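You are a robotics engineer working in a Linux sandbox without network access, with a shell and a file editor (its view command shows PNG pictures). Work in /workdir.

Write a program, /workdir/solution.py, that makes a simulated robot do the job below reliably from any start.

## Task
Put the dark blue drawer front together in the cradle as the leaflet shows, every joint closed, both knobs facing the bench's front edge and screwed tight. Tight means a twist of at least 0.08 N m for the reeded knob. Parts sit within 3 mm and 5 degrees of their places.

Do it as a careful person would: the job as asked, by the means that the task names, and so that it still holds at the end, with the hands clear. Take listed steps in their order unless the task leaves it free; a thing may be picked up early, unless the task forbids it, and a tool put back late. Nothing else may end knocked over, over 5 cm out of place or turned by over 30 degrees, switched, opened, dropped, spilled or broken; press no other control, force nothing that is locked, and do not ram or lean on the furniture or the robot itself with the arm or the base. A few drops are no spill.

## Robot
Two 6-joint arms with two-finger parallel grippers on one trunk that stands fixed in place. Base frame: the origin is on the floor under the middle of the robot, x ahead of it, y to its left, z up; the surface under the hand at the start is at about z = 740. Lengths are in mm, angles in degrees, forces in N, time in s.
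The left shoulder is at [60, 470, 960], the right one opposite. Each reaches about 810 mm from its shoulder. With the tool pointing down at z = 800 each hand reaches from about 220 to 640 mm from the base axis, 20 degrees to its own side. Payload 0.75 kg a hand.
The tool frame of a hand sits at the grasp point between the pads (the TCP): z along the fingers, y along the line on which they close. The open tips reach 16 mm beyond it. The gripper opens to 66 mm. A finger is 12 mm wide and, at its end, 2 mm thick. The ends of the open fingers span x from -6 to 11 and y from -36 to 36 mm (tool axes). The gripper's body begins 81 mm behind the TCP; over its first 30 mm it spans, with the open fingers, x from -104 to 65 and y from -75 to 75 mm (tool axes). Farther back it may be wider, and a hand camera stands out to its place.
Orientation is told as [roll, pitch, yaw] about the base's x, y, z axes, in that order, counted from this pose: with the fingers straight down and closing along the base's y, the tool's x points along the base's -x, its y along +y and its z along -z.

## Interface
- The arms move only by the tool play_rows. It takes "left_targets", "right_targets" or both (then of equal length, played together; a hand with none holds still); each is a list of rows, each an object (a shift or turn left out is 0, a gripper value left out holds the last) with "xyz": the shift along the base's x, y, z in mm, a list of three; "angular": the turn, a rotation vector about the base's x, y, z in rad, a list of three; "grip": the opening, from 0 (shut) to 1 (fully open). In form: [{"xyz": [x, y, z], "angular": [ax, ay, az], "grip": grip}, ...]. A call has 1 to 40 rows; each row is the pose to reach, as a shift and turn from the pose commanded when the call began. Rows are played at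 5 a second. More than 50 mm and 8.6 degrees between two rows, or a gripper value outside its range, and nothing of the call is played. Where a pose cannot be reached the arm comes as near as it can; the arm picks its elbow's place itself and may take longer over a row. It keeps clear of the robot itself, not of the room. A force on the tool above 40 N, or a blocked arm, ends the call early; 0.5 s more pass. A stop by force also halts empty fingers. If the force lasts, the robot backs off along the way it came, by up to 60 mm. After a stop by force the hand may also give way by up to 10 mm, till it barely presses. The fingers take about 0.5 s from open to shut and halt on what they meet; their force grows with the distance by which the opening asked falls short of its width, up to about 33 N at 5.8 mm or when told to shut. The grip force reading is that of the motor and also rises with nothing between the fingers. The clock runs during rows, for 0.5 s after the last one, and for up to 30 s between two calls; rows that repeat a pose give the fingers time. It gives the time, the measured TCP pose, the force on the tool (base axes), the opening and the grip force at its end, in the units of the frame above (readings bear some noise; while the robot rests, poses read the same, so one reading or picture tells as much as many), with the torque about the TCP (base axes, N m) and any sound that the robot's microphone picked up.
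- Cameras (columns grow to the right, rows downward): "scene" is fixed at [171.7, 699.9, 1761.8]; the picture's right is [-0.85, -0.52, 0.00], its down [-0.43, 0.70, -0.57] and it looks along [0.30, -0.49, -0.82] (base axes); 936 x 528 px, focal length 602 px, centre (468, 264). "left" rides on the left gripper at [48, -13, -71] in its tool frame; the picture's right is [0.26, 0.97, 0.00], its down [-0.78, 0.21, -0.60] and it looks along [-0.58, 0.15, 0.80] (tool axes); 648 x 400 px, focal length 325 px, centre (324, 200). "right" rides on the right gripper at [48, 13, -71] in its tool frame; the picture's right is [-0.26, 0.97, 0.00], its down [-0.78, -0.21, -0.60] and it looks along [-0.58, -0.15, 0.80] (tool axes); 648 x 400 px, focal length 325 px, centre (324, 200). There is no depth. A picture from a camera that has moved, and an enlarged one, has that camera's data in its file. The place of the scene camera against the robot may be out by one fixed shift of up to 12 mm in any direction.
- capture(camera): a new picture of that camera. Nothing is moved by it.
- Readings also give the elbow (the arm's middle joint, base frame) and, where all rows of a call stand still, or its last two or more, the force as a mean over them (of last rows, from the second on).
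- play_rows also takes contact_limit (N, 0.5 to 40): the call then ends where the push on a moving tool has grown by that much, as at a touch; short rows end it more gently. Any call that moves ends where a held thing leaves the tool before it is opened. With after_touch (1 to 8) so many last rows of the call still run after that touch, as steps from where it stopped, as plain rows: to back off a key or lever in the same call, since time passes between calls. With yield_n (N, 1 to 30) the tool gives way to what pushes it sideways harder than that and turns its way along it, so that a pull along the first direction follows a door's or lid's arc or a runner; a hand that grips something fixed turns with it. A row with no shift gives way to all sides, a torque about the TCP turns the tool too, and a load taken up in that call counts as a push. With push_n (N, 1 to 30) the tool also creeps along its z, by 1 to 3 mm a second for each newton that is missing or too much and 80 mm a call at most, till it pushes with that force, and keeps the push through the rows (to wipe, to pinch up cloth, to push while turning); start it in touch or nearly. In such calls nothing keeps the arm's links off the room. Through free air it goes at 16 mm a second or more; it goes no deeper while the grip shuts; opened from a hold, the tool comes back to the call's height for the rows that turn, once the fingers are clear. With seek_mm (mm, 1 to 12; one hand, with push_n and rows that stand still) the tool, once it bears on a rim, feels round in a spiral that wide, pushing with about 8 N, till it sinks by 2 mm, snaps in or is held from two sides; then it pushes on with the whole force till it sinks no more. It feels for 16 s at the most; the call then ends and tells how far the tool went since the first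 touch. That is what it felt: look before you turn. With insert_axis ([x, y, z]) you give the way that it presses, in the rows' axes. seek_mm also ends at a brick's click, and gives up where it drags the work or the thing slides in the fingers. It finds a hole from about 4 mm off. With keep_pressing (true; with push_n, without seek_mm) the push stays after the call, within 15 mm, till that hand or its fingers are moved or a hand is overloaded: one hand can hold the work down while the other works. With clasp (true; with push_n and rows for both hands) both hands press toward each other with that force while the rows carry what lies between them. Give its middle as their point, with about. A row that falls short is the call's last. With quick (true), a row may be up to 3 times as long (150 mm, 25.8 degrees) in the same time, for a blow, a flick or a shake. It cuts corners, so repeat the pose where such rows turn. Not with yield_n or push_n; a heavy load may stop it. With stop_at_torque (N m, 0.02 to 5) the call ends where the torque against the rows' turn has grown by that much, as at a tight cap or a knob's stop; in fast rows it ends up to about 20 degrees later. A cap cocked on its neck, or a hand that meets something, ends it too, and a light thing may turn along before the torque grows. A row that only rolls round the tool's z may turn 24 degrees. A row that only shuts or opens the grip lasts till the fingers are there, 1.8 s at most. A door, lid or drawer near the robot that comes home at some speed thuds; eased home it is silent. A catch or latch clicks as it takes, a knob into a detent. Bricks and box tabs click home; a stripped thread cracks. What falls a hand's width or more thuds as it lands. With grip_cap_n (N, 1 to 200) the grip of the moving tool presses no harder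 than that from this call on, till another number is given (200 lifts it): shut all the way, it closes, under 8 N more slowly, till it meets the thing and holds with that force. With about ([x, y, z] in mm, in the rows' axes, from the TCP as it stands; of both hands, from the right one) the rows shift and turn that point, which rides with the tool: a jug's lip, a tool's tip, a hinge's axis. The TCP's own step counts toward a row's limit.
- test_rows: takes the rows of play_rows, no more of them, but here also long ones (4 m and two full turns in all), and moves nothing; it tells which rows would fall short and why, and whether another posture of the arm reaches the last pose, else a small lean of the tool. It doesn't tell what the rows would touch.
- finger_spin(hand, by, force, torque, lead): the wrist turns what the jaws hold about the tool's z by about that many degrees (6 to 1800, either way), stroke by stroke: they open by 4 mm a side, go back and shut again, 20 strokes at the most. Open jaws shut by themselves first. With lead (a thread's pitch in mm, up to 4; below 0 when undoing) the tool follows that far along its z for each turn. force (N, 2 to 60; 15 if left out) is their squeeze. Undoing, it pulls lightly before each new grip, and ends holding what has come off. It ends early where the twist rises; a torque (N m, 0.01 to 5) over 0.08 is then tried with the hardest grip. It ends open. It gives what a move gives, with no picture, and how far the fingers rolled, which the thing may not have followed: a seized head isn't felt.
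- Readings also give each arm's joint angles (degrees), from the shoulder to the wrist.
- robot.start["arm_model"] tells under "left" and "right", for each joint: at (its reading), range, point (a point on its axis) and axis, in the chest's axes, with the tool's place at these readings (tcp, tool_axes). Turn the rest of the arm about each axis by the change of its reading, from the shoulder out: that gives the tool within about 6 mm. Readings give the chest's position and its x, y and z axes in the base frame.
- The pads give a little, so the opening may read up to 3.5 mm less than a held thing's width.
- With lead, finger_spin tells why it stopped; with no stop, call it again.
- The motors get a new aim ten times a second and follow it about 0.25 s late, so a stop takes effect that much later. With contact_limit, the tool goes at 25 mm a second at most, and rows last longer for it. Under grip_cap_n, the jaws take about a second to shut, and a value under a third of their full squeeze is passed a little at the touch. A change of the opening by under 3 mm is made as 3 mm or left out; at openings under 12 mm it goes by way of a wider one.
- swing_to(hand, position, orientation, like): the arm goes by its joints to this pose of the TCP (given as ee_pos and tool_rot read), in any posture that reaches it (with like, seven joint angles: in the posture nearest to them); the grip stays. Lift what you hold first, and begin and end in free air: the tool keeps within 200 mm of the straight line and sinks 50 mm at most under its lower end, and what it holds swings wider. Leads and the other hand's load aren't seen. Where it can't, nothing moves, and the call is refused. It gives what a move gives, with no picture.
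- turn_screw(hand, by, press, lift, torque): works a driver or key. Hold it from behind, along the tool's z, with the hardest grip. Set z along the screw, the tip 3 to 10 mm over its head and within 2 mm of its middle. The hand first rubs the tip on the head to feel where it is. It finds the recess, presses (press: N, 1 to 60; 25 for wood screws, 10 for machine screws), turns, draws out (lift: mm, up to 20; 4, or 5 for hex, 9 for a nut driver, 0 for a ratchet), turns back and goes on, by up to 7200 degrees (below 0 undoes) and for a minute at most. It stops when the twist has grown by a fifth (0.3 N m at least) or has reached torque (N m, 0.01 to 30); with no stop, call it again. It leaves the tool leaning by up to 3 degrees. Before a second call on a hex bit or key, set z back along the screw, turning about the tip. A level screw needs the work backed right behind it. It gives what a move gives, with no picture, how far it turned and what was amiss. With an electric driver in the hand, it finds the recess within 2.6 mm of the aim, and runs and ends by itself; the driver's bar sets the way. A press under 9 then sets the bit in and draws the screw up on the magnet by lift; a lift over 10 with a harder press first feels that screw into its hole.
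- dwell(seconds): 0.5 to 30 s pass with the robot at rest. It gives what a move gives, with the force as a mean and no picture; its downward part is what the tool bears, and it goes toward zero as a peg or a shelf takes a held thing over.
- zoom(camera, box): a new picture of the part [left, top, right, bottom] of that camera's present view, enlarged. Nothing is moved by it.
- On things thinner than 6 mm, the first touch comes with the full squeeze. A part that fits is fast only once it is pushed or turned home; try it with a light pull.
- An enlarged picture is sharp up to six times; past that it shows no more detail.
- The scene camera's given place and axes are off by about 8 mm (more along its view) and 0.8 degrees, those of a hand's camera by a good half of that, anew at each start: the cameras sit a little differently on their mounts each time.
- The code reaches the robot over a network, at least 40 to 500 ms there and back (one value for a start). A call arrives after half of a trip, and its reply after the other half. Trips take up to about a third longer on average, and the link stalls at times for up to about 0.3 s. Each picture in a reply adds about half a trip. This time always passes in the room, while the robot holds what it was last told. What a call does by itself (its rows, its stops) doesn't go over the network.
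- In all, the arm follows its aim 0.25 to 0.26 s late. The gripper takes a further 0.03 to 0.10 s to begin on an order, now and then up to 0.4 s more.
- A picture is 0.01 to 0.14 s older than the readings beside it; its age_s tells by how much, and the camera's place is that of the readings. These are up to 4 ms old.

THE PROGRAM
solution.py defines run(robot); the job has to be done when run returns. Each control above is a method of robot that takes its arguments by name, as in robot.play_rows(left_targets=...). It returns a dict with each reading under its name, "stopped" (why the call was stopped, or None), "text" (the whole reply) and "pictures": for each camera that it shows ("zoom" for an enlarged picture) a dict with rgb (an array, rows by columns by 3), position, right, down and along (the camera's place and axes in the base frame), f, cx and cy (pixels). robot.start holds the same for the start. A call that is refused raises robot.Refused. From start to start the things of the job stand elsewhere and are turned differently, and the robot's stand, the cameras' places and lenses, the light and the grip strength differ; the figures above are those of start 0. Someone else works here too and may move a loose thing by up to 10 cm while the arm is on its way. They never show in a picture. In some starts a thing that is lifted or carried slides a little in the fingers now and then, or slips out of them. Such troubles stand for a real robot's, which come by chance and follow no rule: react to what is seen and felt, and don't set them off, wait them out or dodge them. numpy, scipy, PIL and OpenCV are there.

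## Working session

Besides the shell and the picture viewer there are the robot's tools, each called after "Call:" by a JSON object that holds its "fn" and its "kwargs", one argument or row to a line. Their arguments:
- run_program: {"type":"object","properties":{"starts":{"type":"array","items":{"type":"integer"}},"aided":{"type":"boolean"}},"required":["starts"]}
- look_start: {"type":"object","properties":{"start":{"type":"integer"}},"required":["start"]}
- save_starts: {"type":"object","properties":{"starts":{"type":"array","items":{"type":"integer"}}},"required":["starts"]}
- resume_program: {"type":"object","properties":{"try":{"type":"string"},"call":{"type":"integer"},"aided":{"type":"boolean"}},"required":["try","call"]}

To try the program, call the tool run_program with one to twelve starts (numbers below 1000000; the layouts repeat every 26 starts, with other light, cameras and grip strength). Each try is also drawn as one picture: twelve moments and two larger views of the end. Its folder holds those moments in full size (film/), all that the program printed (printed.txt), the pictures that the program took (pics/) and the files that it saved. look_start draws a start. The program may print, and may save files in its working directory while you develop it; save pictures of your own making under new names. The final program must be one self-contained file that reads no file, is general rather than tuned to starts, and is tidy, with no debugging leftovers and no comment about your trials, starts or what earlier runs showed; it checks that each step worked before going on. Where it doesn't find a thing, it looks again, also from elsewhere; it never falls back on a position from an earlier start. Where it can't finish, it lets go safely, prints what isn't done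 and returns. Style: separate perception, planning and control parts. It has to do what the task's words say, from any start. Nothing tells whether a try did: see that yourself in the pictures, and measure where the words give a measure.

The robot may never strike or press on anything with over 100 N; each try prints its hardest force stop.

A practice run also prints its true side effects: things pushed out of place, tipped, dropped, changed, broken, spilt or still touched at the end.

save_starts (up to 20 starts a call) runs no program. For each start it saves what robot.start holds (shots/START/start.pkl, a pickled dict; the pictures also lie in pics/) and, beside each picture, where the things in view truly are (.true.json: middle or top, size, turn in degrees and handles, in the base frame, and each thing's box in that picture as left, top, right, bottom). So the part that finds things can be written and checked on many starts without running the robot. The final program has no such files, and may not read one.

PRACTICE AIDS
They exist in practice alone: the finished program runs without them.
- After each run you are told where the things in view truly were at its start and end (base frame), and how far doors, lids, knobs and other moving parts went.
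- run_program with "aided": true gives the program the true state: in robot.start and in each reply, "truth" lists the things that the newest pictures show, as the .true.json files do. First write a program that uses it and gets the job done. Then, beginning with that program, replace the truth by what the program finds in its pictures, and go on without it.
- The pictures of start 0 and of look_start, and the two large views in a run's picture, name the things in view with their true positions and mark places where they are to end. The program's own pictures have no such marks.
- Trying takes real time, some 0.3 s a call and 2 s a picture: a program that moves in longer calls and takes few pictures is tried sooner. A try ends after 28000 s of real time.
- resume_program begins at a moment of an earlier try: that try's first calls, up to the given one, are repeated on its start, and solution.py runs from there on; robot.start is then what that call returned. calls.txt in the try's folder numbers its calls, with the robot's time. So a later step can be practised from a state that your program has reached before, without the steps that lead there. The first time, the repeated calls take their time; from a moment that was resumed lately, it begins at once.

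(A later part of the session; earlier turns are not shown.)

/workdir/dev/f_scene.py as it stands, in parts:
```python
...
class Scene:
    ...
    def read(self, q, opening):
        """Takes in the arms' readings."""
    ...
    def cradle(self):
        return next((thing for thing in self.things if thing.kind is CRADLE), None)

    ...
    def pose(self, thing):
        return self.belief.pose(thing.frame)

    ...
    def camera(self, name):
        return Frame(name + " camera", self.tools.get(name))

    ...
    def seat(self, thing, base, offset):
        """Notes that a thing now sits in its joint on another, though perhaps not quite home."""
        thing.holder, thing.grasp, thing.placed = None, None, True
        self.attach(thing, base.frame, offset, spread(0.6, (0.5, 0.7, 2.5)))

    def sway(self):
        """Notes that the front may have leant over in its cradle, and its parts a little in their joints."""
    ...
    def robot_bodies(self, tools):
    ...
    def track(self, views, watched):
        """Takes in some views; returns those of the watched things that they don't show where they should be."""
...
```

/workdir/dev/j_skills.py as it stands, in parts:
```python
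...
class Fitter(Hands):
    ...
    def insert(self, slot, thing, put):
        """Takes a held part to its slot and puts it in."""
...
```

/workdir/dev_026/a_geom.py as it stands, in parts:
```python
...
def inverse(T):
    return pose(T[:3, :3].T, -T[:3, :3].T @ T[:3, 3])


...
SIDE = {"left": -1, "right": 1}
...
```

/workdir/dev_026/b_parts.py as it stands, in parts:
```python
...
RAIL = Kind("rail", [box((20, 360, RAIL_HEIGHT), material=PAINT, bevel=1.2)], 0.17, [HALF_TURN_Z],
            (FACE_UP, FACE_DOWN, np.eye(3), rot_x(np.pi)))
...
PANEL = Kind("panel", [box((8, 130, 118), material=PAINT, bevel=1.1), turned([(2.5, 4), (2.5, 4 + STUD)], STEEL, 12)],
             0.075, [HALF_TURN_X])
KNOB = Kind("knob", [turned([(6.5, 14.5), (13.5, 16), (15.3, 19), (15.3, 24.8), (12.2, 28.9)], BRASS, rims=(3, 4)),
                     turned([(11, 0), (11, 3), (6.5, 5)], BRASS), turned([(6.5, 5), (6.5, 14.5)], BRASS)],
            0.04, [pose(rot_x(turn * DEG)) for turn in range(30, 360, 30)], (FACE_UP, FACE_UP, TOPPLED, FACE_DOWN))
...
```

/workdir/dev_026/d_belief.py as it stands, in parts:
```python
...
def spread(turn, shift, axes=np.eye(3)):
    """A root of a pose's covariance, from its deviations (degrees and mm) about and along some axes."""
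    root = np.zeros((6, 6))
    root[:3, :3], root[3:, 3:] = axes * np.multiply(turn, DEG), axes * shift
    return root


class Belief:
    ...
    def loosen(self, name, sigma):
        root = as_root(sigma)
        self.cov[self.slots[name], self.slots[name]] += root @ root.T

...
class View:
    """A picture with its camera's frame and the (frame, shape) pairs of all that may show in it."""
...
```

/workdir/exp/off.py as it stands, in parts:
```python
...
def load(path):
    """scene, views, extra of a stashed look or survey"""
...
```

```bash
cd /workdir && cat dev/d_belief.py
```

```text
# ======================================================================================
# Perception: the joint estimate of all poses and of the robot's own errors
# ======================================================================================


def as_root(sigma):
    """A root of a covariance, from standard deviations or as it is given."""
    return np.diag(sigma) if np.ndim(sigma) == 1 else sigma


def spread(turn, shift, axes=np.eye(3)):
    """A root of a pose's covariance, from its deviations (degrees and mm) about and along some axes."""
    root = np.zeros((6, 6))
    root[:3, :3], root[3:, 3:] = axes * np.multiply(turn, DEG), axes * shift
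    return root


class Belief:
    """Named values (poses or vectors) with one covariance. A pose varies by a turn and shift in its own axes."""

    def __init__(self):
        self.values, self.slots, self.cov = {}, {}, np.zeros((0, 0))

    def put(self, name, value, sigma):
        """Sets a value that owes nothing to the others."""
        self.drop(name)
        root = as_root(sigma)
        n, size = len(self.cov), len(root)
        self.values[name], self.slots[name] = value, slice(n, n + size)
        self.cov = np.pad(self.cov, (0, size))
        self.cov[n:, n:] = root @ root.T

    def drop(self, name):
        if name in self.slots:
            gone = self.slots.pop(name)
            size = gone.stop - gone.start
            del self.values[name]
            self.cov = np.delete(np.delete(self.cov, gone, 0), gone, 1)
            self.slots = {key: slice(s.start - size, s.stop - size) if s.start > gone.start else s
                          for key, s in self.slots.items()}

    def loosen(self, name, sigma):
        root = as_root(sigma)
        self.cov[self.slots[name], self.slots[name]] += root @ root.T

    def loosen_together(self, changes):
        """Adds one doubt that changes several named values at once."""
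        column = np.zeros(len(self.cov))
        for name, change in changes.items():
            column[self.slots[name]] = change
        self.cov = self.cov + np.outer(column, column)

    def turn(self, name, by):
        """Gives a pose other axes of its own."""
        slot, change = self.slots[name], twists(inverse(by))
        self.values[name] = self.values[name] @ by
        self.cov[slot, :] = change @ self.cov[slot, :]
        self.cov[:, slot] = self.cov[:, slot] @ change.T

    def fade(self, name, keep, sigma):
        """Keeps only a share of what is known of a vector that is otherwise as uncertain as sigma."""
        slot = self.slots[name]
        self.values[name] = keep * self.values[name]
        self.cov[slot, :] *= keep[:, None]
        self.cov[:, slot] *= keep
        self.loosen(name, sigma * np.sqrt(1 - keep ** 2))

    def varied(self, step):
        values = {}
        for name, value in self.values.items():
            part = step[self.slots[name]]
            values[name] = value + part if value.ndim == 1 else value @ pose(rotation(part[:3]), part[3:])
        return values

    def state(self):
        return dict(self.values), dict(self.slots), self.cov.copy()

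    def restore(self, state):
        self.values, self.slots, self.cov = dict(state[0]), dict(state[1]), state[2].copy()

    def locate(self, frame, values=None, known=None):
        """A frame's pose, and its twist for a change of each of the belief's numbers."""
        known = {} if known is None else known
        if frame not in known:
            if frame is None:
                known[frame] = np.eye(4), np.zeros((6, len(self.cov)))
            else:
                values = values or self.values
                known[frame] = frame.place(values, self.slots, *self.locate(frame.parent, values, known))
        return known[frame]

    def pose(self, frame):
        return self.locate(frame)[0]

    def relative(self, frame, against):
        """A frame's pose in another, and the rates of its turn about and shift along its own axes."""
        (T, J), (base, base_rates) = self.locate(frame), self.locate(against)
        return inverse(base) @ T, np.linalg.solve(twists(T), J - base_rates)

    def doubt(self, frame, against=None):
        """The covariance of a frame's pose in another."""
        rates = self.relative(frame, against)[1]
        return rates @ self.cov @ rates.T

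    def observe(self, frame, against, measured, sigma):
        """Takes in a measurement of a frame's pose in another."""
        T, rates = self.relative(frame, against)
        error = inverse(T) @ measured
        gain = self.cov @ rates.T @ np.linalg.inv(rates @ self.cov @ rates.T + as_root(sigma) @ as_root(sigma).T)
        self.values = self.varied(gain @ np.r_[rotation_vector(error[:3, :3]), error[:3, 3]])
        self.cov = self.cov - gain @ rates @ self.cov
        self.cov = (self.cov + self.cov.T) / 2


class Frame:
    """A frame that stands in its parent (None: the base) at a pose of the belief."""

    def __init__(self, name, parent=None):
        self.name, self.parent = name, parent

    def place(self, values, slots, T, J):
        T, J = T @ values[self.name], J.copy()
        J[:, slots[self.name]] += twists(T)
        return T, J


class Fixed:
    """A frame at a known pose in its parent."""

    def __init__(self, T, parent=None):
        self.T, self.parent = T, parent

    def place(self, values, slots, T, J):
        return T @ self.T, J


class ToolFrame:
    """The true tool frame of an arm at some joint readings.

    The arm's errors are offsets and give of the joints and a shift of the shoulder; `play` names
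    the small errors of the joints that change with every move.
    """

    ERRORS = np.r_[np.array([0.9, 0.5, 0.5, 2.6, 0.8, 1.4]) * DEG, np.array([0.05, 0.12, 0.5, 0.4]) * DEG, 3, 3, 3]
    PLAY = np.array([0.06, 0.06, 0.08, 0.14, 0.08, 0.14]) * DEG
    parent = None

    def __init__(self, hand, play, q, torques):
        self.hand, self.play, self.q, self.torques = hand, play, q, torques

    def slack(self, values, torques):
        """How far the joints truly are from their readings."""
        errors = values[self.hand]
        return errors[:6] + np.r_[0, errors[6:10], 0] * torques + values[self.play]

    def place(self, values, slots, T, J):
        posture = Posture(self.hand, self.q + self.slack(values, self.torques))
        rates, J = posture.twists(), J.copy()
        J[:, slots[self.hand]] = np.c_[rates, (rates * self.torques)[:, 1:5], np.eye(6)[:, 3:]]
        J[:, slots[self.play]] = rates
        return shifted(posture.tool, values[self.hand][10:]), J


class View:
    """A picture with its camera's frame and the (frame, shape) pairs of all that may show in it."""

    def __init__(self, picture, camera, bodies):
        self.picture, self.camera, self.bodies = picture, camera, bodies

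    def with_bodies(self, bodies):
        return View(self.picture, self.camera, self.bodies + bodies)


class Fit:
    """Moves the belief till the edges of the wanted frames lie on the edges in the views."""

    INDEPENDENT_POINTS = 30

    def __init__(self, belief, views, wanted, spacing=9):
        self.belief, self.views, self.wanted, self.spacing = belief, views, wanted, spacing
        self.prior = np.linalg.inv(belief.cov)
        self.root = np.linalg.cholesky(belief.cov)
        self.step = np.zeros(len(belief.cov))
        self.information = self.prior
        self.counts = {frame: np.zeros(2) for frame in wanted}

    def run(self, sweep=True):
        self._sample()
        if sweep and self._sweep([[0, 1, 2]], 50):
            self._sample()
            self._sweep([[k] for k in range(6)], 97)
            self._sample()
        for reach, tolerances in ((8, (4.0, 2.5, 1.5)), (4, (1.2, 0.8, 0.7))):
            if reach == 4:
                self._sample()
            for edges in self.edges:
                edges.search(reach, self.spacing)
            for tolerance in tolerances:
                self._descend(tolerance)
        return self

    def reach_out(self):
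        """Draws the belief toward edges that lie far off, as the ends of long things may."""
        for tolerances in ((16, 12), (8, 6)):
            self._sample()
            for edges in self.edges:
                edges.search(tolerances[0] + 6, self.spacing)
            for tolerance in tolerances:
                self._descend(tolerance)
        return self

    def total(self):
        """The numbers of all strong edge points that were found and that were expected."""
        return sum(self.counts.values(), np.zeros(2))

    def support(self, frame):
        """The share of a frame's expected strong edge points that were found in place, and their number."""
        found, expected = self.counts[frame]
        return found / max(expected, 1), expected

    def surprise(self):
        """The square of how far the fit has moved the belief, in standard deviations."""
        return self.step @ self.prior @ self.step

    def accept(self):
        self.belief.values = self.belief.varied(self.step)
        cov = np.linalg.inv(self.information)
        self.belief.cov = (cov + cov.T) / 2

    def _placed(self):
        values, known = self.belief.varied(self.step), {}
        return lambda frame: self.belief.locate(frame, values, known)

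    def _sample(self):
        locate = self._placed()
        self.seen, self.edges = [], []
        for view in self.views:
            wanted = [b for b, (frame, _) in enumerate(view.bodies) if frame in self.wanted]
            placed = [(locate(frame)[0], shape) for frame, shape in view.bodies]
            edges = Edges(view.picture, locate(view.camera)[0], placed, wanted, self.spacing)
            if len(edges.body):
                self.seen.append(view)
                self.edges.append(edges)

    def _linearise(self, view, edges, locate):
        numbers = np.unique(edges.body)
        camera, camera_rate = locate(view.camera)
        shift, rates = edges.linearise(camera, {b: locate(view.bodies[b][0])[0] for b in numbers})
        return shift, rates, {b: locate(view.bodies[b][0])[1] - camera_rate for b in numbers}

    def _sweep(self, groups, percentile):
        """Tries a grid along each group of the belief's most telling doubts; False if they are too small for that.

        A grid is fine enough for the given percentile of the points.
        """
        locate, movers = self._placed(), []
        for view, edges in zip(self.seen, self.edges):
            _, rates, relative = self._linearise(view, edges, locate)
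            mover = np.zeros((len(rates), 2, len(self.step)))
            for b, J in relative.items():
                mover[edges.body == b] = rates[edges.body == b] @ (J @ self.root)
            movers.append(mover)
        if sum(map(len, movers)) < 6:
            return False
        across = np.vstack([np.einsum("nc,nck->nk", e.normal, m) for e, m in zip(self.edges, movers)])
        modes = np.linalg.svd(across, full_matrices=False)[2][:6]
        moves = np.abs(across @ modes.T)
        sizes = np.maximum(np.percentile(moves, percentile, axis=0), np.sqrt((moves ** 2).mean(0))) + 1e-6
        if sizes.max() < 2:
            return False
        start, best = modes @ np.linalg.solve(self.root, self.step), np.zeros(6)
        for group in groups:
            pitch = max(1.5, (np.prod(np.maximum(6 * sizes[group], 2)) / 2500) ** (1 / len(group)))
            ticks = [np.arange(-int(3 * s / pitch), int(3 * s / pitch) + 1) * pitch / s if k in group else [best[k]]
                     for k, s in enumerate(sizes)]
            grid = np.array(list(itertools.product(*ticks)))
            grid = grid[(grid[:, group] ** 2).sum(1) < 10]
            score = sum(edges.agreement(np.einsum("nck,gk->ngc", mover @ modes.T, grid), 0.8 + pitch * 0.8)
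                        for edges, mover in zip(self.edges, movers))
            best = grid[np.argmax(score / len(across) - 0.002 * ((grid + start) ** 2).sum(1))]
        self.step = self.step + self.root @ (best @ modes)
        return True

    def _descend(self, tolerance):
        locate = self._placed()
        information, pull = self.prior.copy(), -self.prior @ self.step
        self.counts = {frame: np.zeros(2) for frame in self.wanted}
        for view, edges in zip(self.seen, self.edges):
            shift, rates, relative = self._linearise(view, edges, locate)
            rows = np.einsum("nc,nck->nk", edges.normal, rates)
            noise = np.hypot(0.4, edges.blur * edges.picture.f / edges.depth)
            ways, trust = edges.misfit(shift, np.hypot(tolerance, 2 * noise))
            weight = trust / noise ** 2
            for b, J in relative.items():
                own = edges.body == b
                weighted = rows[own].T * weight[own] * min(1, self.INDEPENDENT_POINTS / own.sum())
                information += J.T @ (weighted @ rows[own]) @ J
                pull += J.T @ (weighted @ ways[own])
                self.counts[view.bodies[b][0]] += (trust[own & edges.sure] > 0.2).sum(), (own & edges.sure).sum()
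        self.information = information
        self.step = self.step + np.linalg.solve(information, pull)
```

```bash
cd /workdir && cat > exp/v1.py <<'EOF'
"""replay a run of looks round a knob with the present code: v1.py rundir first last"""
import sys,re; sys.path.insert(0,'/workdir/exp')
from off import *
d,a,b=sys.argv[1],int(sys.argv[2]),int(sys.argv[3])
looks=[f for f in sorted(glob.glob(d+'/look*.pkl')) if a<=int(f[-8:-4])<=b]
log=open(d+'/log.txt').read().split('\n')
S=None
for f in looks:
    n=int(f[-8:-4]); S1,V1,W1=load(f)
    if S is None: S=S1
    byname={t.name:t for t in S.things}
    for t1 in S1.things:
        t=byname.get(t1.name)
        if t and t.holder and t1.placed:
            base=byname[t1.frame.parent.name]; S.seat(t,base,S1.belief.values[t1.name])
    S.read({h:S1.tools[h].q for h in SIDE},S1.opening)
    V=[]
    for v in V1:
        cam=v.camera.name.split()[0]; V.append(View(v.picture,S.camera(cam),S.robot_bodies(S.tools)))
    W=[byname[t.name] for t in W1]
    S.sway()
    centre=any(l.startswith('[') and 'knob lift' in l and 0<=int(l[1:].split()[0])-n<8 for l in log) and W[0].placed and W[0].kind is KNOB
    if centre: S.belief.loosen(W[0].name, spread((0, 0.7, 0.7), (1, 0.3, 0.3)))
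    SUP.clear(); lost=S.track(V,W)
    rail=[t for t in S.things if t.kind is RAIL and t.frame.parent is S.cradle.frame][0]; c=S.pose(S.cradle)
    def rel(t): return (inverse(c)@S.pose(t))[:3,3]
    def rel1(t): return (inverse(S1.pose(S1.cradle))@S1.pose(t))[:3,3]
    k=W[0]
    tl=[l for l in log if 'knob lift' in l and 0<=int(l[1:].split()[0])-n<8]
    print(n,k.name,'LOST'*bool(lost),' '.join(SUP),'lean %.1f'%np.degrees(np.arcsin((inverse(c)@S.pose(rail))[0,2])),'x:',' '.join('%s%.1f'%(t.kind.name[:2],rel(t)[0]) for t in S.things if t.kind in (PANEL,KNOB,RAIL)),
      '| lift %.1f'%(-(S.belief.values[k.name][0,3])) if k.placed and k.kind is KNOB else '', (tl[0].split('knob lift')[1][:5],re.findall(r"\('(kn|pa)', (\d+), (-?\d+)",tl[0])) if tl and centre else '',flush=True)
EOF
python3 exp/v1.py runs/026_start32 645 760; grep -n "KNOB\b" dev/g_plan.py | head -20
```

```text
645 knob 70  92/96 53/56 lean -0.7 x: ra-0.8 pa-1.3 kn-5.2 pa-1.1 kn-27.9 ra-2.1  
651 knob 70  163/169 92/94 lean -0.3 x: ra-0.7 pa-0.9 kn-4.8 pa-0.8 kn-29.6 ra-1.1  
654 knob 70  157/162 85/91 lean -0.3 x: ra-0.6 pa-0.8 kn-4.8 pa-0.8 kn-20.9 ra-1.1  
657 knob 70  143/147 87/89 lean 0.9 x: ra-0.3 pa1.0 kn-3.0 pa0.9 kn-13.7 ra2.4  
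664 knob 70  143/152 83/85 lean -0.3 x: ra-0.5 pa-0.7 kn-4.8 pa-1.0 kn-17.8 ra-0.9  
670 knob 70  143/157 86/87 lean -0.3 x: ra-0.4 pa-0.4 kn-4.6 pa-1.1 kn-19.2 ra-0.6  
674 knob 70  150/172 85/87 lean 6.3 x: ra1.0 pa9.4 kn5.3 pa9.0 kn-6.8 ra17.9  
678 knob 70  136/157 59/99 95/98 lean 6.4 x: ra1.0 pa9.4 kn5.3 pa9.0 kn0.7 ra18.2  
684 knob 70  49/155 27/92 43/85 79/89 lean -2.5 x: ra-0.8 pa-3.6 kn-7.9 pa-4.3 kn-17.0 ra-6.9 | lift 12.7 
692 rail 72  81/90 56/58 lean -5.7 x: ra-1.4 pa-8.2 kn-12.6 pa-8.9 kn-19.7 ra-15.8  
695 rail 72  96/128 90/101 89/98 lean -5.7 x: ra-1.3 pa-8.1 kn-12.4 pa-8.9 kn-19.3 ra-16.0  
704 knob 70  50/50 50/60 50/60 lean 0.3 x: ra-0.1 pa0.7 kn-3.5 pa0.0 kn-10.6 ra1.1 | lift 10.6 (' 8.6 ', [('kn', '449', '61'), ('kn', '453', '218'), ('pa', '466', '61'), ('pa', '466', '218')])
707 knob 70  53/56 45/58 46/58 lean 0.0 x: ra-0.1 pa0.3 kn-3.9 pa-0.3 kn-10.0 ra-0.1 | lift 9.7 (' 8.6 ', [('kn', '449', '61'), ('kn', '453', '218'), ('pa', '466', '61'), ('pa', '466', '218')])
714 knob 70  36/41 63/70 64/69 lean 0.1 x: ra-0.1 pa0.4 kn-3.8 pa-0.2 kn-9.7 ra0.1 | lift 9.5 (' 8.7 ', [('kn', '450', '59'), ('kn', '453', '218'), ('pa', '466', '218'), ('pa', '467', '59')])
721 knob 70  38/43 63/67 lean 0.1 x: ra-0.1 pa0.5 kn-3.8 pa-0.1 kn-9.0 ra0.3 | lift 8.9 (' 8.2 ', [('kn', '450', '59'), ('kn', '454', '218'), ('pa', '466', '218'), ('pa', '467', '59')])
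730 knob 70  36/41 63/68 63/68 lean 0.1 x: ra-0.1 pa0.4 kn-3.9 pa-0.2 kn-8.7 ra0.2 | lift 8.5 (' 7.9 ', [('kn', '451', '59'), ('kn', '454', '218'), ('pa', '466', '218'), ('pa', '467', '59')])
738 knob 70  36/41 61/67 60/66 lean -0.0 x: ra-0.1 pa0.3 kn-4.0 pa-0.3 kn-8.4 ra0.0 | lift 8.1 (' 7.5 ', [('kn', '451', '59'), ('kn', '454', '217'), ('pa', '466', '218'), ('pa', '467', '59')])
747 knob 70  37/40 68/69 lean 0.1 x: ra-0.0 pa0.5 kn-3.8 pa-0.1 kn-8.1 ra0.4 | lift 8.0 (' 7.2 ', [('kn', '451', '59'), ('kn', '454', '217'), ('pa', '466', '218'), ('pa', '467', '59')])
754 knob 70  37/42 65/68 lean 0.1 x: ra-0.0 pa0.5 kn-3.8 pa-0.1 kn-7.9 ra0.4 | lift 7.8 (' 7.0 ', [('kn', '451', '59'), ('kn', '454', '217'), ('pa', '466', '218'), ('pa', '467', '59')])
760 knob 70  37/42 66/70 lean -0.0 x: ra-0.0 pa0.3 kn-4.0 pa-0.3 kn-7.6 ra0.0 | lift 7.2 (' 6.4 ', [('kn', '452', '61'), ('kn', '453', '217'), ('pa', '466', '61'), ('pa', '466', '218')])
330:        self.thing, self.fast, self.rolls = None, False, [roll * DEG for roll in (30, 60, 90) if kind is KNOB]
377:    knobs = [Slot(hand + " knob", KNOB, panel, pose(None, -4 * EX), {STUD: EZ}, way=EX, stop=THREAD - 1)
427:        if slot.kind is KNOB and grasp.tool[0, 2] < np.cos(28 * DEG):
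434:            leaving = going and self.reach(hand, grasp, base @ poses[-1 if slot.kind is KNOB else 0] @ turn, slack)
479:        if not takers and self.thing.kind is KNOB:
```

```bash
cd /workdir && (python3 exp/v1.py runs/026_start32 645 860 | tail -14 | cut -c1-250) ; grep -nE "INSERT .* knob|SETBACK|TIGHT" runs/026_start49/log.txt runs/026_start50/log.txt runs/026_start39/log.txt | cut -c1-160
```

```text
767 knob 70  39/42 65/69 lean 0.2 x: ra0.0 pa0.6 kn-3.7 pa-0.0 kn-7.2 ra0.5 | lift 7.1 (' 6.3 ', [('kn', '452', '61'), ('kn', '453', '217'), ('pa', '466', '61'), ('pa', '466', '217')])
774 knob 70  39/43 63/67 lean 0.1 x: ra0.0 pa0.5 kn-3.8 pa-0.1 kn-7.4 ra0.4 | lift 7.2 (' 6.3 ', [('kn', '452', '60'), ('kn', '453', '217'), ('pa', '466', '60'), ('pa', '466', '217')])
782 knob 70  38/42 63/67 lean 0.0 x: ra0.1 pa0.4 kn-3.9 pa-0.2 kn-6.9 ra0.2 | lift 6.7 (' 5.8 ', [('kn', '453', '59'), ('kn', '453', '217'), ('pa', '466', '217'), ('pa', '467', '59')])
789 knob 70  38/41 64/68 lean 0.0 x: ra0.1 pa0.4 kn-3.9 pa-0.2 kn-6.4 ra0.2 | lift 6.2 (' 5.3 ', [('kn', '453', '60'), ('kn', '453', '217'), ('pa', '466', '60'), ('pa', '466', '217')])
797 knob 70  39/42 63/67 lean -0.1 x: ra0.1 pa0.3 kn-4.0 pa-0.3 kn-6.1 ra-0.0 | lift 5.8 (' 4.9 ', [('kn', '453', '60'), ('kn', '453', '217'), ('pa', '466', '60'), ('pa', '466', '217')])
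805 knob 70  39/42 62/68 63/68 lean -0.0 x: ra0.1 pa0.4 kn-3.9 pa-0.2 kn-5.7 ra0.2 | lift 5.5 (' 4.6 ', [('kn', '453', '217'), ('kn', '454', '60'), ('pa', '466', '60'), ('pa', '466', '217')])
812 knob 70  47/50 60/66 60/66 lean 0.1 x: ra0.2 pa0.7 kn-3.7 pa0.0 kn-5.3 ra0.6 | lift 5.3 (' 4.3 ', [('kn', '453', '217'), ('kn', '454', '60'), ('pa', '466', '60'), ('pa', '466', '217')])
818 knob 70  38/42 61/68 62/67 lean -0.1 x: ra0.1 pa0.4 kn-3.9 pa-0.3 kn-5.9 ra0.1 | lift 5.6 (' 4.6 ', [('kn', '453', '217'), ('kn', '454', '59'), ('pa', '466', '59'), ('pa', '466', '218')])
825 knob 70  56/59 59/61 lean 0.1 x: ra0.2 pa0.6 kn-3.7 pa0.0 kn-4.4 ra0.5 | lift 4.4 (' 3.8 ', [('kn', '454', '59'), ('kn', '454', '217'), ('pa', '467', '59'), ('pa', '467', '217')])
832 knob 70  54/57 60/66 61/66 lean 0.1 x: ra0.2 pa0.6 kn-3.7 pa-0.0 kn-4.7 ra0.5 | lift 4.6 (' 3.9 ', [('kn', '454', '60'), ('kn', '454', '217'), ('pa', '466', '217'), ('pa', '467', '60')])
839 knob 70  43/47 63/67 lean -0.2 x: ra0.2 pa0.2 kn-4.2 pa-0.5 kn-5.5 ra-0.2 | lift 5.0 (' 4.3 ', [('kn', '453', '217'), ('kn', '454', '60'), ('pa', '466', '217'), ('pa', '467', '60')])
843 knob 70  49/51 63/67 lean -0.0 x: ra0.2 pa0.5 kn-3.8 pa-0.2 kn-5.3 ra0.4 | lift 5.1 (' 4.3 ', [('kn', '454', '60'), ('kn', '454', '217'), ('pa', '466', '217'), ('pa', '467', '60')])
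850 knob 70  50/53 61/66 61/66 lean 0.2 x: ra0.3 pa0.8 kn-3.5 pa0.2 kn-4.9 ra1.0 | lift 5.0 (' 4.2 ', [('kn', '454', '60'), ('kn', '454', '217'), ('pa', '466', '217'), ('pa', '467', '60')])
855 knob 70  40/42 60/66 60/65 lean -0.0 x: ra0.3 pa0.5 kn-3.8 pa-0.2 kn-6.0 ra0.3 | lift 5.9 (' 4.9 ', [('kn', '453', '217'), ('kn', '454', '59'), ('pa', '466', '59'), ('pa', '466', '217')])
runs/026_start49/log.txt:308:[467 531] INSERT right knob right cost 0.1 q [ 67.  37.  96. -85.  69. -82.]
runs/026_start49/log.txt:328:[497 575] TIGHTEN right knob
runs/026_start49/log.txt:395:[575 699] TIGHT False
runs/026_start49/log.txt:413:[593 718] TIGHT False
runs/026_start49/log.txt:430:[609 734] TIGHT True
runs/026_start49/log.txt:443:[630 773] INSERT left knob left cost 0.2 q [  64.   31.  114. -123.   57.   33.]
runs/026_start49/log.txt:460:[653 806] TIGHTEN left knob
runs/026_start49/log.txt:465:[669 834] SETBACK Setback("the hand doesn't get to the rail") ['tighten', 'steady', 'close_on']
runs/026_start49/log.txt:468:[674 844] SETBACK Lost("the rail isn't where it should be") ['check_front', 'inspect', 'expect']
runs/026_start49/log.txt:478:[696 882] TIGHTEN left knob
runs/026_start49/log.txt:659:[1005 1329] SETBACK Setback("the right arm can't reach") ['tighten', 'release', 'open_and_leave', 'glide', 'line']
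runs/026_start49/log.txt:667:[1010 1340] TIGHTEN left knob
runs/026_start49/log.txt:859:[1321 1806] SETBACK Setback("the left knob doesn't get tight") ['tighten', 'screw']
runs/026_start49/log.txt:867:[1327 1818] TIGHTEN left knob
runs/026_start49/log.txt:1069:[1600 2221] SETBACK Setback("the left knob doesn't get tight") ['tighten', 'screw']
runs/026_start49/log.txt:1077:[1605 2232] TIGHTEN left knob
runs/026_start49/log.txt:1276:[1931 2702] SETBACK Setback("the left knob doesn't get tight") ['tighten', 'screw']
runs/026_start49/log.txt:1321:[1992 2771] TIGHTEN left knob
runs/026_start49/log.txt:1523:[2336 3267] SETBACK Setback("the left knob doesn't get tight") ['tighten', 'screw']
runs/026_start50/log.txt:267:[396 538] INSERT left knob left cost 0.1 q [  55.   23.  134. -139.   61.   46.]
runs/026_start50/log.txt:289:[422 575] TIGHTEN left knob
runs/026_start50/log.txt:313:[474 656] SETBACK Setback('the arm was stopped: stopped in row 1 (left hand): the force on the tool passed its limit at 40 N (th ['
runs/026_start50/log.txt:321:[479 667] TIGHTEN left knob
runs/026_start50/log.txt:532:[836 1216] SETBACK Setback("the left knob doesn't get tight") ['tighten', 'screw']
runs/026_start50/log.txt:540:[841 1228] TIGHTEN left knob
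runs/026_start50/log.txt:750:[1201 1782] SETBACK Setback("the left knob doesn't get tight") ['tighten', 'screw']
runs/026_start50/log.txt:758:[1206 1793] TIGHTEN left knob
runs/026_start50/log.txt:961:[1543 2344] SETBACK Setback("the left knob doesn't get tight") ['tighten', 'screw']
runs/026_start50/log.txt:969:[1548 2353] TIGHTEN left knob
runs/026_start50/log.txt:1173:[1889 2883] SETBACK Setback("the left knob doesn't get tight") ['tighten', 'screw']
runs/026_start50/log.txt:1181:[1894 2891] TIGHTEN left knob
runs/026_start50/log.txt:1376:[2217 3403] SETBACK Setback("the left knob doesn't get tight") ['tighten', 'screw']
runs/026_start50/log.txt:1384:[2222 3413] TIGHTEN left knob
runs/026_start50/log.txt:1395:[2259 3462] SETBACK LinAlgError('SVD did not converge') ['tighten', 'screw', 'centre_on', 'find', 'expect', 'track', 'fit', 'run',
runs/026_start39/log.txt:31:[52 63] SETBACK Setback("the bottom rail isn't home") ['fill', 'deliver', 'insert', 'fit', 'check_home']
runs/026_start39/log.txt:48:[76 91] SETBACK Lost("the upright isn't where it should be") ['fill', 'pick', 'close_on', 'find', 'expect']
runs/026_start39/log.txt:156:[240 274] SETBACK Lost("the upright isn't where it should be") ['fill', 'deliver', 'insert', 'fit', 'find', 'expect']
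runs/026_start39/log.txt:325:[482 588] INSERT right knob right cost 0.1 q [ 64.  33. 112. -91.  77. -97.]
runs/026_start39/log.txt:342:[506 618] TIGHTEN right knob
runs/026_start39/log.txt:420:[600 769] TIGHT True
runs/026_start39/log.txt:433:[622 805] INSERT left knob left cost 1.2 q [  69.   44.   89. -111.   58.   19.]
runs/026_start39/log.txt:481:[693 878] SETBACK Setback("the left arm can't reach") ['fill', 'deliver', 'insert', 'fit', 'glide', 'line']
runs/026_start39/log.txt:485:[695 884] SETBACK Lost("the knob isn't where it should be") ['deliver', 'move_aside', 'lay_down', 'travel', 'follow']
runs/026_start39/log.txt:489:[711 918] SETBACK Setback('no part for the left knob can be taken') ['fill']
runs/026_start39/log.txt:491:[711 918] SETBACK Setback('no part for the left knob can be taken') ['fill']
```

```bash
cd /workdir && sed -n 505,560p runs/026_start32/log.txt | cut -c1-200 | grep -v "^\S* \S*     lift"
```

```text
[742 963]   knob lift 7.5 at [-4.  -1.5 -0.5] true [('kn', 451, 59, 846), ('kn', 454, 217, 846), ('pa', 466, 218, 846), ('pa', 467, 59, 846), ('ra', 472, 138, 920), ('ra', 473, 139, 774)] F other [-1.
[745 970]   twist [(39.0, 163), (0, 7)] 8 0.00 26.5 [444.8, 40.8, 860.7]
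[747 971]     look knob 70 d0.3/0.2 39/40 68/69   ERR [-0.6  0.4 -0.7]
[749 973]   knob lift 7.2 at [-3.7 -1.5 -0.5] true [('kn', 451, 59, 846), ('kn', 454, 217, 846), ('pa', 466, 218, 846), ('pa', 467, 59, 846), ('ra', 472, 138, 920), ('ra', 473, 139, 774)] F other [-1.
[752 981]   twist [(39.0, 163), (0, 7)] 8 0.03 26.8 [443.9, 41.2, 860.9]
[754 982]     look knob 70 d0.4/0.2 39/40 65/68   ERR [-0.4  0.8 -0.7]
[755 983]   knob lift 7.0 at [-3.5 -1.1 -0.5] true [('kn', 451, 59, 846), ('kn', 454, 217, 846), ('pa', 466, 218, 846), ('pa', 467, 59, 846), ('ra', 472, 138, 920), ('ra', 473, 139, 774)] F other [-2.
[758 991]   twist [(39.0, 163), (0, 7)] 8 0.03 27.4 [443.2, 41.9, 862.0]
[760 992]     look knob 70 d1.5/0.1 41/42 63/68 64/69   ERR [-1.9  0.2 -0.7]
[762 994]   knob lift 6.4 at [-3.   0.2 -0.5] true [('kn', 452, 61, 846), ('kn', 453, 217, 846), ('pa', 466, 61, 846), ('pa', 466, 218, 846), ('ra', 472, 138, 920), ('ra', 472, 139, 774)] F other [-2.
[765 1001]   twist [(39.0, 163), (0, 7)] 8 0.03 26.9 [444.0, 42.0, 860.4]
[767 1003]     look knob 70 d0.2/0.2 41/42 63/68 63/68   ERR [-1.6  0.3 -0.7]
[769 1005]   knob lift 6.3 at [-2.8  0.4 -0.6] true [('kn', 452, 61, 846), ('kn', 453, 217, 846), ('pa', 466, 61, 846), ('pa', 466, 217, 846), ('ra', 472, 138, 920), ('ra', 472, 139, 774)] F other [-2
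[772 1012]   twist [(39.0, 163), (0, 7)] 8 0.04 28.3 [442.9, 42.3, 860.8]
[774 1013]     look knob 70 d0.3/0.4 42/43 63/67   ERR [-1.7  0.9 -0.7]
[777 1016]     settle [ 4.6 -0.   0. ] [-1.1 -1.1  0.3] [-1.  -0.1  1. ] [-0.  -0.9  0.7] F [-4.  8.  6.]
[777 1016]   knob lift 6.3 at [-2.8  0.1 -0.5] true [('kn', 452, 60, 846), ('kn', 453, 217, 846), ('pa', 466, 60, 846), ('pa', 466, 217, 846), ('ra', 472, 138, 920), ('ra', 472, 139, 774)] F other [-2
[780 1022]   twist [(39.0, 163), (0, 7)] 8 0.05 26.9 [445.5, 40.8, 860.9]
[782 1024]     look knob 70 d1.2/0.1 41/42 63/67   ERR [-2.2  0.8 -0.7]
[784 1026]   knob lift 5.8 at [-2.3 -1.  -0.5] true [('kn', 453, 59, 846), ('kn', 453, 217, 846), ('pa', 466, 217, 846), ('pa', 467, 59, 846), ('ra', 472, 138, 920), ('ra', 472, 139, 774)] F other [-0
[787 1033]   twist [(39.0, 163), (0, 7)] 8 0.03 27.1 [445.0, 41.1, 860.7]
[789 1034]     look knob 70 d0.5/0.2 40/41 63/68 63/68   ERR [-1.7  0.1 -0.8]
[792 1037]     settle [ 5.4 -0.4  0.4] [ 0.1 -1.4  0.1] [ 1.6 -0.3  1.5] [-0.   0.6  0.1] F [ 3. -6. -4.]
[792 1037]   knob lift 5.3 at [-1.8 -0.8 -0.6] true [('kn', 453, 60, 846), ('kn', 453, 217, 846), ('pa', 466, 60, 846), ('pa', 466, 217, 846), ('ra', 472, 138, 920), ('ra', 472, 139, 774)] F other [-1
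[795 1044]   twist [(39.0, 163), (0, 7)] 8 -0.00 29.2 [442.8, 41.3, 860.7]
[797 1045]     look knob 70 d0.6/0.3 42/43 64/67   ERR [-1.3  0.4 -0.9]
[800 1048]     settle [ 3.3  0.5 -0. ] [-0.9 -0.1 -1.1] [-1.1 -0.3 -0.7] [-0.5  0.4 -0.1] F [  3. -10.  -8.]
[800 1048]   knob lift 4.9 at [-1.5 -0.4 -0.7] true [('kn', 453, 60, 846), ('kn', 453, 217, 846), ('pa', 466, 60, 846), ('pa', 466, 217, 846), ('ra', 472, 138, 920), ('ra', 472, 139, 774)] F other [-2
[803 1055]   twist [(39.0, 163), (0, 7)] 8 0.05 28.8 [443.9, 40.9, 860.5]
[805 1056]     look knob 70 d0.4/0.1 42/43 63/67   ERR [-2.   0.1 -0.9]
[808 1059]     settle [ 4.1 -0.1 -0. ] [ 1.8 -0.4 -0.6] [1.  0.7 0.3] [ 0.1  0.  -0.5] F [ 2. -3. -4.]
[808 1059]   knob lift 4.6 at [-1.2 -0.6 -0.7] true [('kn', 453, 217, 846), ('kn', 454, 60, 846), ('pa', 466, 60, 846), ('pa', 466, 217, 846), ('ra', 472, 138, 920), ('ra', 472, 139, 774)] F other [-1
[809 1064]   twist [(39.0, 163), (0, 7)] 8 0.09 29.8 [439.0, 40.5, 860.8]
[810 1069]   twist [(39.0, 163), (0, 7)] 8 0.13 29.8 [439.1, 40.2, 860.8]
[812 1070]     look knob 70 d0.3/0.1 49/50 60/66 60/66   ERR [-1.7  0.  -1. ]
[815 1073]     settle [-1.  -0.4  0.5] [-0.7 -0.6  2.1] [-0.6  0.5  1. ] [-0.3 -0.8  0.8] F [-3.  3.  4.]
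[815 1073]   knob lift 4.3 at [-0.9 -0.7 -0.8] true [('kn', 453, 217, 846), ('kn', 454, 60, 846), ('pa', 466, 60, 846), ('pa', 466, 217, 846), ('ra', 472, 138, 920), ('ra', 472, 139, 774)] F other [-0
[816 1078]   twist [(39.0, 163), (0, 7)] 8 0.09 26.4 [449.0, 45.9, 865.3]
[818 1079]     look knob 70 d0.6/0.1 43/44 63/67   ERR [-2.1  0.5 -1. ]
[822 1082]     settle [ 3.4 -0.1 -0.1] [ 0.  -0.9 -1.9] [-1.1  1.6 -2.7] [-0.7  1.8 -2. ] [ 0.6 -0.7  0. ] F [-1.  1. -8.]
[822 1082]   knob lift 4.6 at [-1.3 -1.2 -0.8] true [('kn', 453, 217, 846), ('kn', 454, 59, 846), ('pa', 466, 59, 846), ('pa', 466, 218, 846), ('ra', 472, 138, 920), ('ra', 472, 139, 774)] F other [-2
[823 1087]   twist [(39.0, 163), (0, 7)] 8 0.17 29.8 [440.1, 38.9, 863.3]
[825 1088]     look knob 70 d0.9/0.4 58/60 59/61   ERR [-0.9  0.3 -0.9]
[829 1092]     settle [-0.2 -2.5  4.2] [1.3 0.4 2.7] [ 1.1  0.9 -0.2] [-0.6 -0.7 -1.9] [-0.5 -0.4 -0.2] F [ 2. -7. -9.]
```

```bash
cd /workdir && (python3 exp/v1.py runs/026_start50 399 560 | cut -c1-250 > /tmp/v50.txt &  python3 exp/v1.py runs/026_start49 633 670 | cut -c1-250 > /tmp/v49.txt; wait); cat /tmp/v50.txt /tmp/v49.txt
```

```text
399 knob 38  91/99 56/59 lean -0.7 x: pa1.6 kn-61.6 ra-0.1 ra0.8 pa0.3 kn-27.5  
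403 knob 38  182/190 92/94 lean -0.8 x: pa1.1 kn-61.6 ra0.0 ra0.7 pa-0.0 kn-24.5  
406 knob 38  162/180 90/95 lean -0.8 x: pa0.7 kn-61.5 ra-0.2 ra0.7 pa-0.3 kn-18.0  
409 knob 38  147/158 90/94 lean -1.0 x: pa0.2 kn-61.5 ra-0.3 ra0.6 pa-0.6 kn-10.2  
412 knob 38  139/156 98/105 lean 0.1 x: pa1.6 kn-61.6 ra2.4 ra0.8 pa0.9 kn-7.2  
415 knob 38  107/163 95/104 100/105 lean 2.3 x: pa4.7 kn-61.6 ra8.2 ra1.3 pa4.2 kn-4.1  
421 knob 38  153/163 62/66 lean -4.6 x: pa-5.7 kn-61.6 ra-11.5 ra-0.2 pa-6.0 kn-14.2 | lift 8.5 
427 rail 18  102/110 81/81 lean -4.5 x: pa-5.7 kn-61.5 ra-11.9 ra-0.1 pa-5.9 kn-14.3  
430 rail 18  96/102 83/84 lean -4.5 x: pa-5.7 kn-61.5 ra-11.9 ra-0.2 pa-5.9 kn-14.3  
439 knob 38  48/49 55/58 lean -0.0 x: pa1.0 kn-61.5 ra1.0 ra0.8 pa0.8 kn-8.2 | lift 9.2 (' 14.3', [('kn', '411', '-347'), ('kn', '449', '169'), ('pa', '467', '11'), ('pa', '467', '169')])
442 knob 38  25/25 57/69 57/69 lean -0.2 x: pa0.6 kn-61.5 ra0.6 ra0.8 pa0.4 kn-7.8 | lift 8.4 (' 14.3', [('kn', '411', '-347'), ('kn', '449', '169'), ('pa', '467', '11'), ('pa', '467', '169')])
448 knob 38  26/26 76/78 lean 0.6 x: pa1.8 kn-61.5 ra2.7 ra1.0 pa1.7 kn-7.3 | lift 9.1 (' 14.1', [('kn', '411', '-347'), ('kn', '450', '168'), ('pa', '467', '10'), ('pa', '467', '168')])
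456 knob 38  21/21 78/81 lean 0.9 x: pa2.2 kn-61.5 ra3.5 ra1.0 pa2.1 kn-6.9 | lift 9.0 (' 14.0', [('kn', '411', '-347'), ('kn', '450', '167'), ('pa', '467', '10'), ('pa', '467', '167')])
463 knob 38  27/27 75/77 lean 0.6 x: pa1.8 kn-61.5 ra2.8 ra1.0 pa1.7 kn-6.9 | lift 8.7 (' 13.5', [('kn', '411', '-347'), ('kn', '450', '167'), ('pa', '467', '10'), ('pa', '467', '167')])
478 rail 18  256/282 70/78 67/78 lean -0.1 x: pa1.2 kn-61.5 ra0.8 ra0.8 pa0.9 kn-7.2  
483 rail 18  86/113 98/103 lean -0.4 x: pa0.8 kn-61.5 ra-0.4 ra0.7 pa0.3 kn-7.5  
486 rail 18  88/113 100/100 lean -0.4 x: pa0.7 kn-61.6 ra-0.4 ra0.7 pa0.2 kn-7.4  
493 knob 38  47/47 60/62 lean -0.6 x: pa0.4 kn-61.6 ra-0.6 ra0.7 pa-0.0 kn-7.5 | lift 7.8 (' 10.1', [('kn', '411', '-347'), ('kn', '450', '169'), ('pa', '466', '11'), ('pa', '466', '169')])
496 knob 38  26/26 56/68 58/68 lean -0.2 x: pa0.9 kn-61.6 ra-0.1 ra0.8 pa0.5 kn-6.5 | lift 7.3 (' 10.1', [('kn', '411', '-347'), ('kn', '450', '169'), ('pa', '466', '11'), ('pa', '466', '169')])
505 knob 38  29/29 71/75 lean 0.2 x: pa1.4 kn-61.6 ra1.2 ra0.8 pa1.1 kn-7.0 | lift 8.4 (' 10.4', [('kn', '411', '-347'), ('kn', '450', '168'), ('pa', '466', '10'), ('pa', '466', '168')])
513 knob 38  27/27 66/73 68/73 lean 0.1 x: pa1.2 kn-61.6 ra1.1 ra0.8 pa1.0 kn-7.1 | lift 8.3 (' 10.2', [('kn', '411', '-347'), ('kn', '450', '167'), ('pa', '465', '167'), ('pa', '466', '10')])
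519 knob 38  27/27 73/74 lean 0.2 x: pa1.2 kn-61.6 ra1.3 ra0.8 pa1.0 kn-6.5 | lift 7.7 (' 9.7 ', [('kn', '411', '-347'), ('kn', '451', '167'), ('pa', '466', '10'), ('pa', '466', '167')])
527 knob 38  27/27 69/75 70/75 lean 0.2 x: pa1.2 kn-61.6 ra1.4 ra0.8 pa1.1 kn-6.0 | lift 7.2 (' 9.2 ', [('kn', '411', '-347'), ('kn', '451', '167'), ('pa', '466', '10'), ('pa', '466', '167')])
535 knob 38  27/27 72/75 lean 0.1 x: pa1.1 kn-61.6 ra1.1 ra0.8 pa0.9 kn-5.8 | lift 6.9 (' 8.9 ', [('kn', '411', '-347'), ('kn', '451', '167'), ('pa', '466', '10'), ('pa', '466', '167')])
541 knob 38  27/27 73/75 lean 0.1 x: pa1.0 kn-61.6 ra1.1 ra0.8 pa0.9 kn-5.3 | lift 6.3 (' 8.3 ', [('kn', '411', '-347'), ('kn', '452', '167'), ('pa', '466', '10'), ('pa', '466', '167')])
549 knob 38  27/27 73/75 lean 0.2 x: pa1.2 kn-61.6 ra1.3 ra0.8 pa1.1 kn-4.8 | lift 6.0 (' 8.1 ', [('kn', '411', '-347'), ('kn', '452', '167'), ('pa', '466', '10'), ('pa', '466', '167')])
556 knob 38  24/24 73/75 lean 0.2 x: pa1.2 kn-61.6 ra1.4 ra0.9 pa1.1 kn-4.2 | lift 5.4 (' 7.8 ', [('kn', '411', '-347'), ('kn', '452', '167'), ('pa', '466', '10'), ('pa', '466', '167')])
633 knob 47  104/111 52/52 lean 0.1 x: ra0.3 ra-0.6 pa-0.7 pa0.1 kn-5.0 kn-26.0  
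637 knob 47  161/167 85/89 lean 0.1 x: ra0.3 ra-0.6 pa-0.5 pa-0.0 kn-4.9 kn-26.3  
640 knob 47  144/150 84/88 lean 0.3 x: ra0.5 ra-0.6 pa-0.3 pa-0.1 kn-4.8 kn-19.3  
643 knob 47  132/135 86/91 lean 0.2 x: ra0.3 ra-0.6 pa-0.3 pa-0.2 kn-4.8 kn-10.3  
646 knob 47  119/125 87/92 lean 2.0 x: ra4.4 ra-0.2 pa2.3 pa2.3 kn-2.2 kn-6.4  
652 knob 47  175/187 66/77 67/76 lean -4.8 x: ra-14.4 ra-1.5 pa-7.7 pa-7.8 kn-12.2 kn-16.0 | lift 8.3 
659 rail 7  84/87 96/96 lean -4.8 x: ra-15.1 ra-1.3 pa-7.4 pa-7.8 kn-12.0 kn-16.4  
662 rail 7  84/90 87/88 lean -5.1 x: ra-15.3 ra-1.1 pa-7.4 pa-8.0 kn-12.1 kn-16.8  
```

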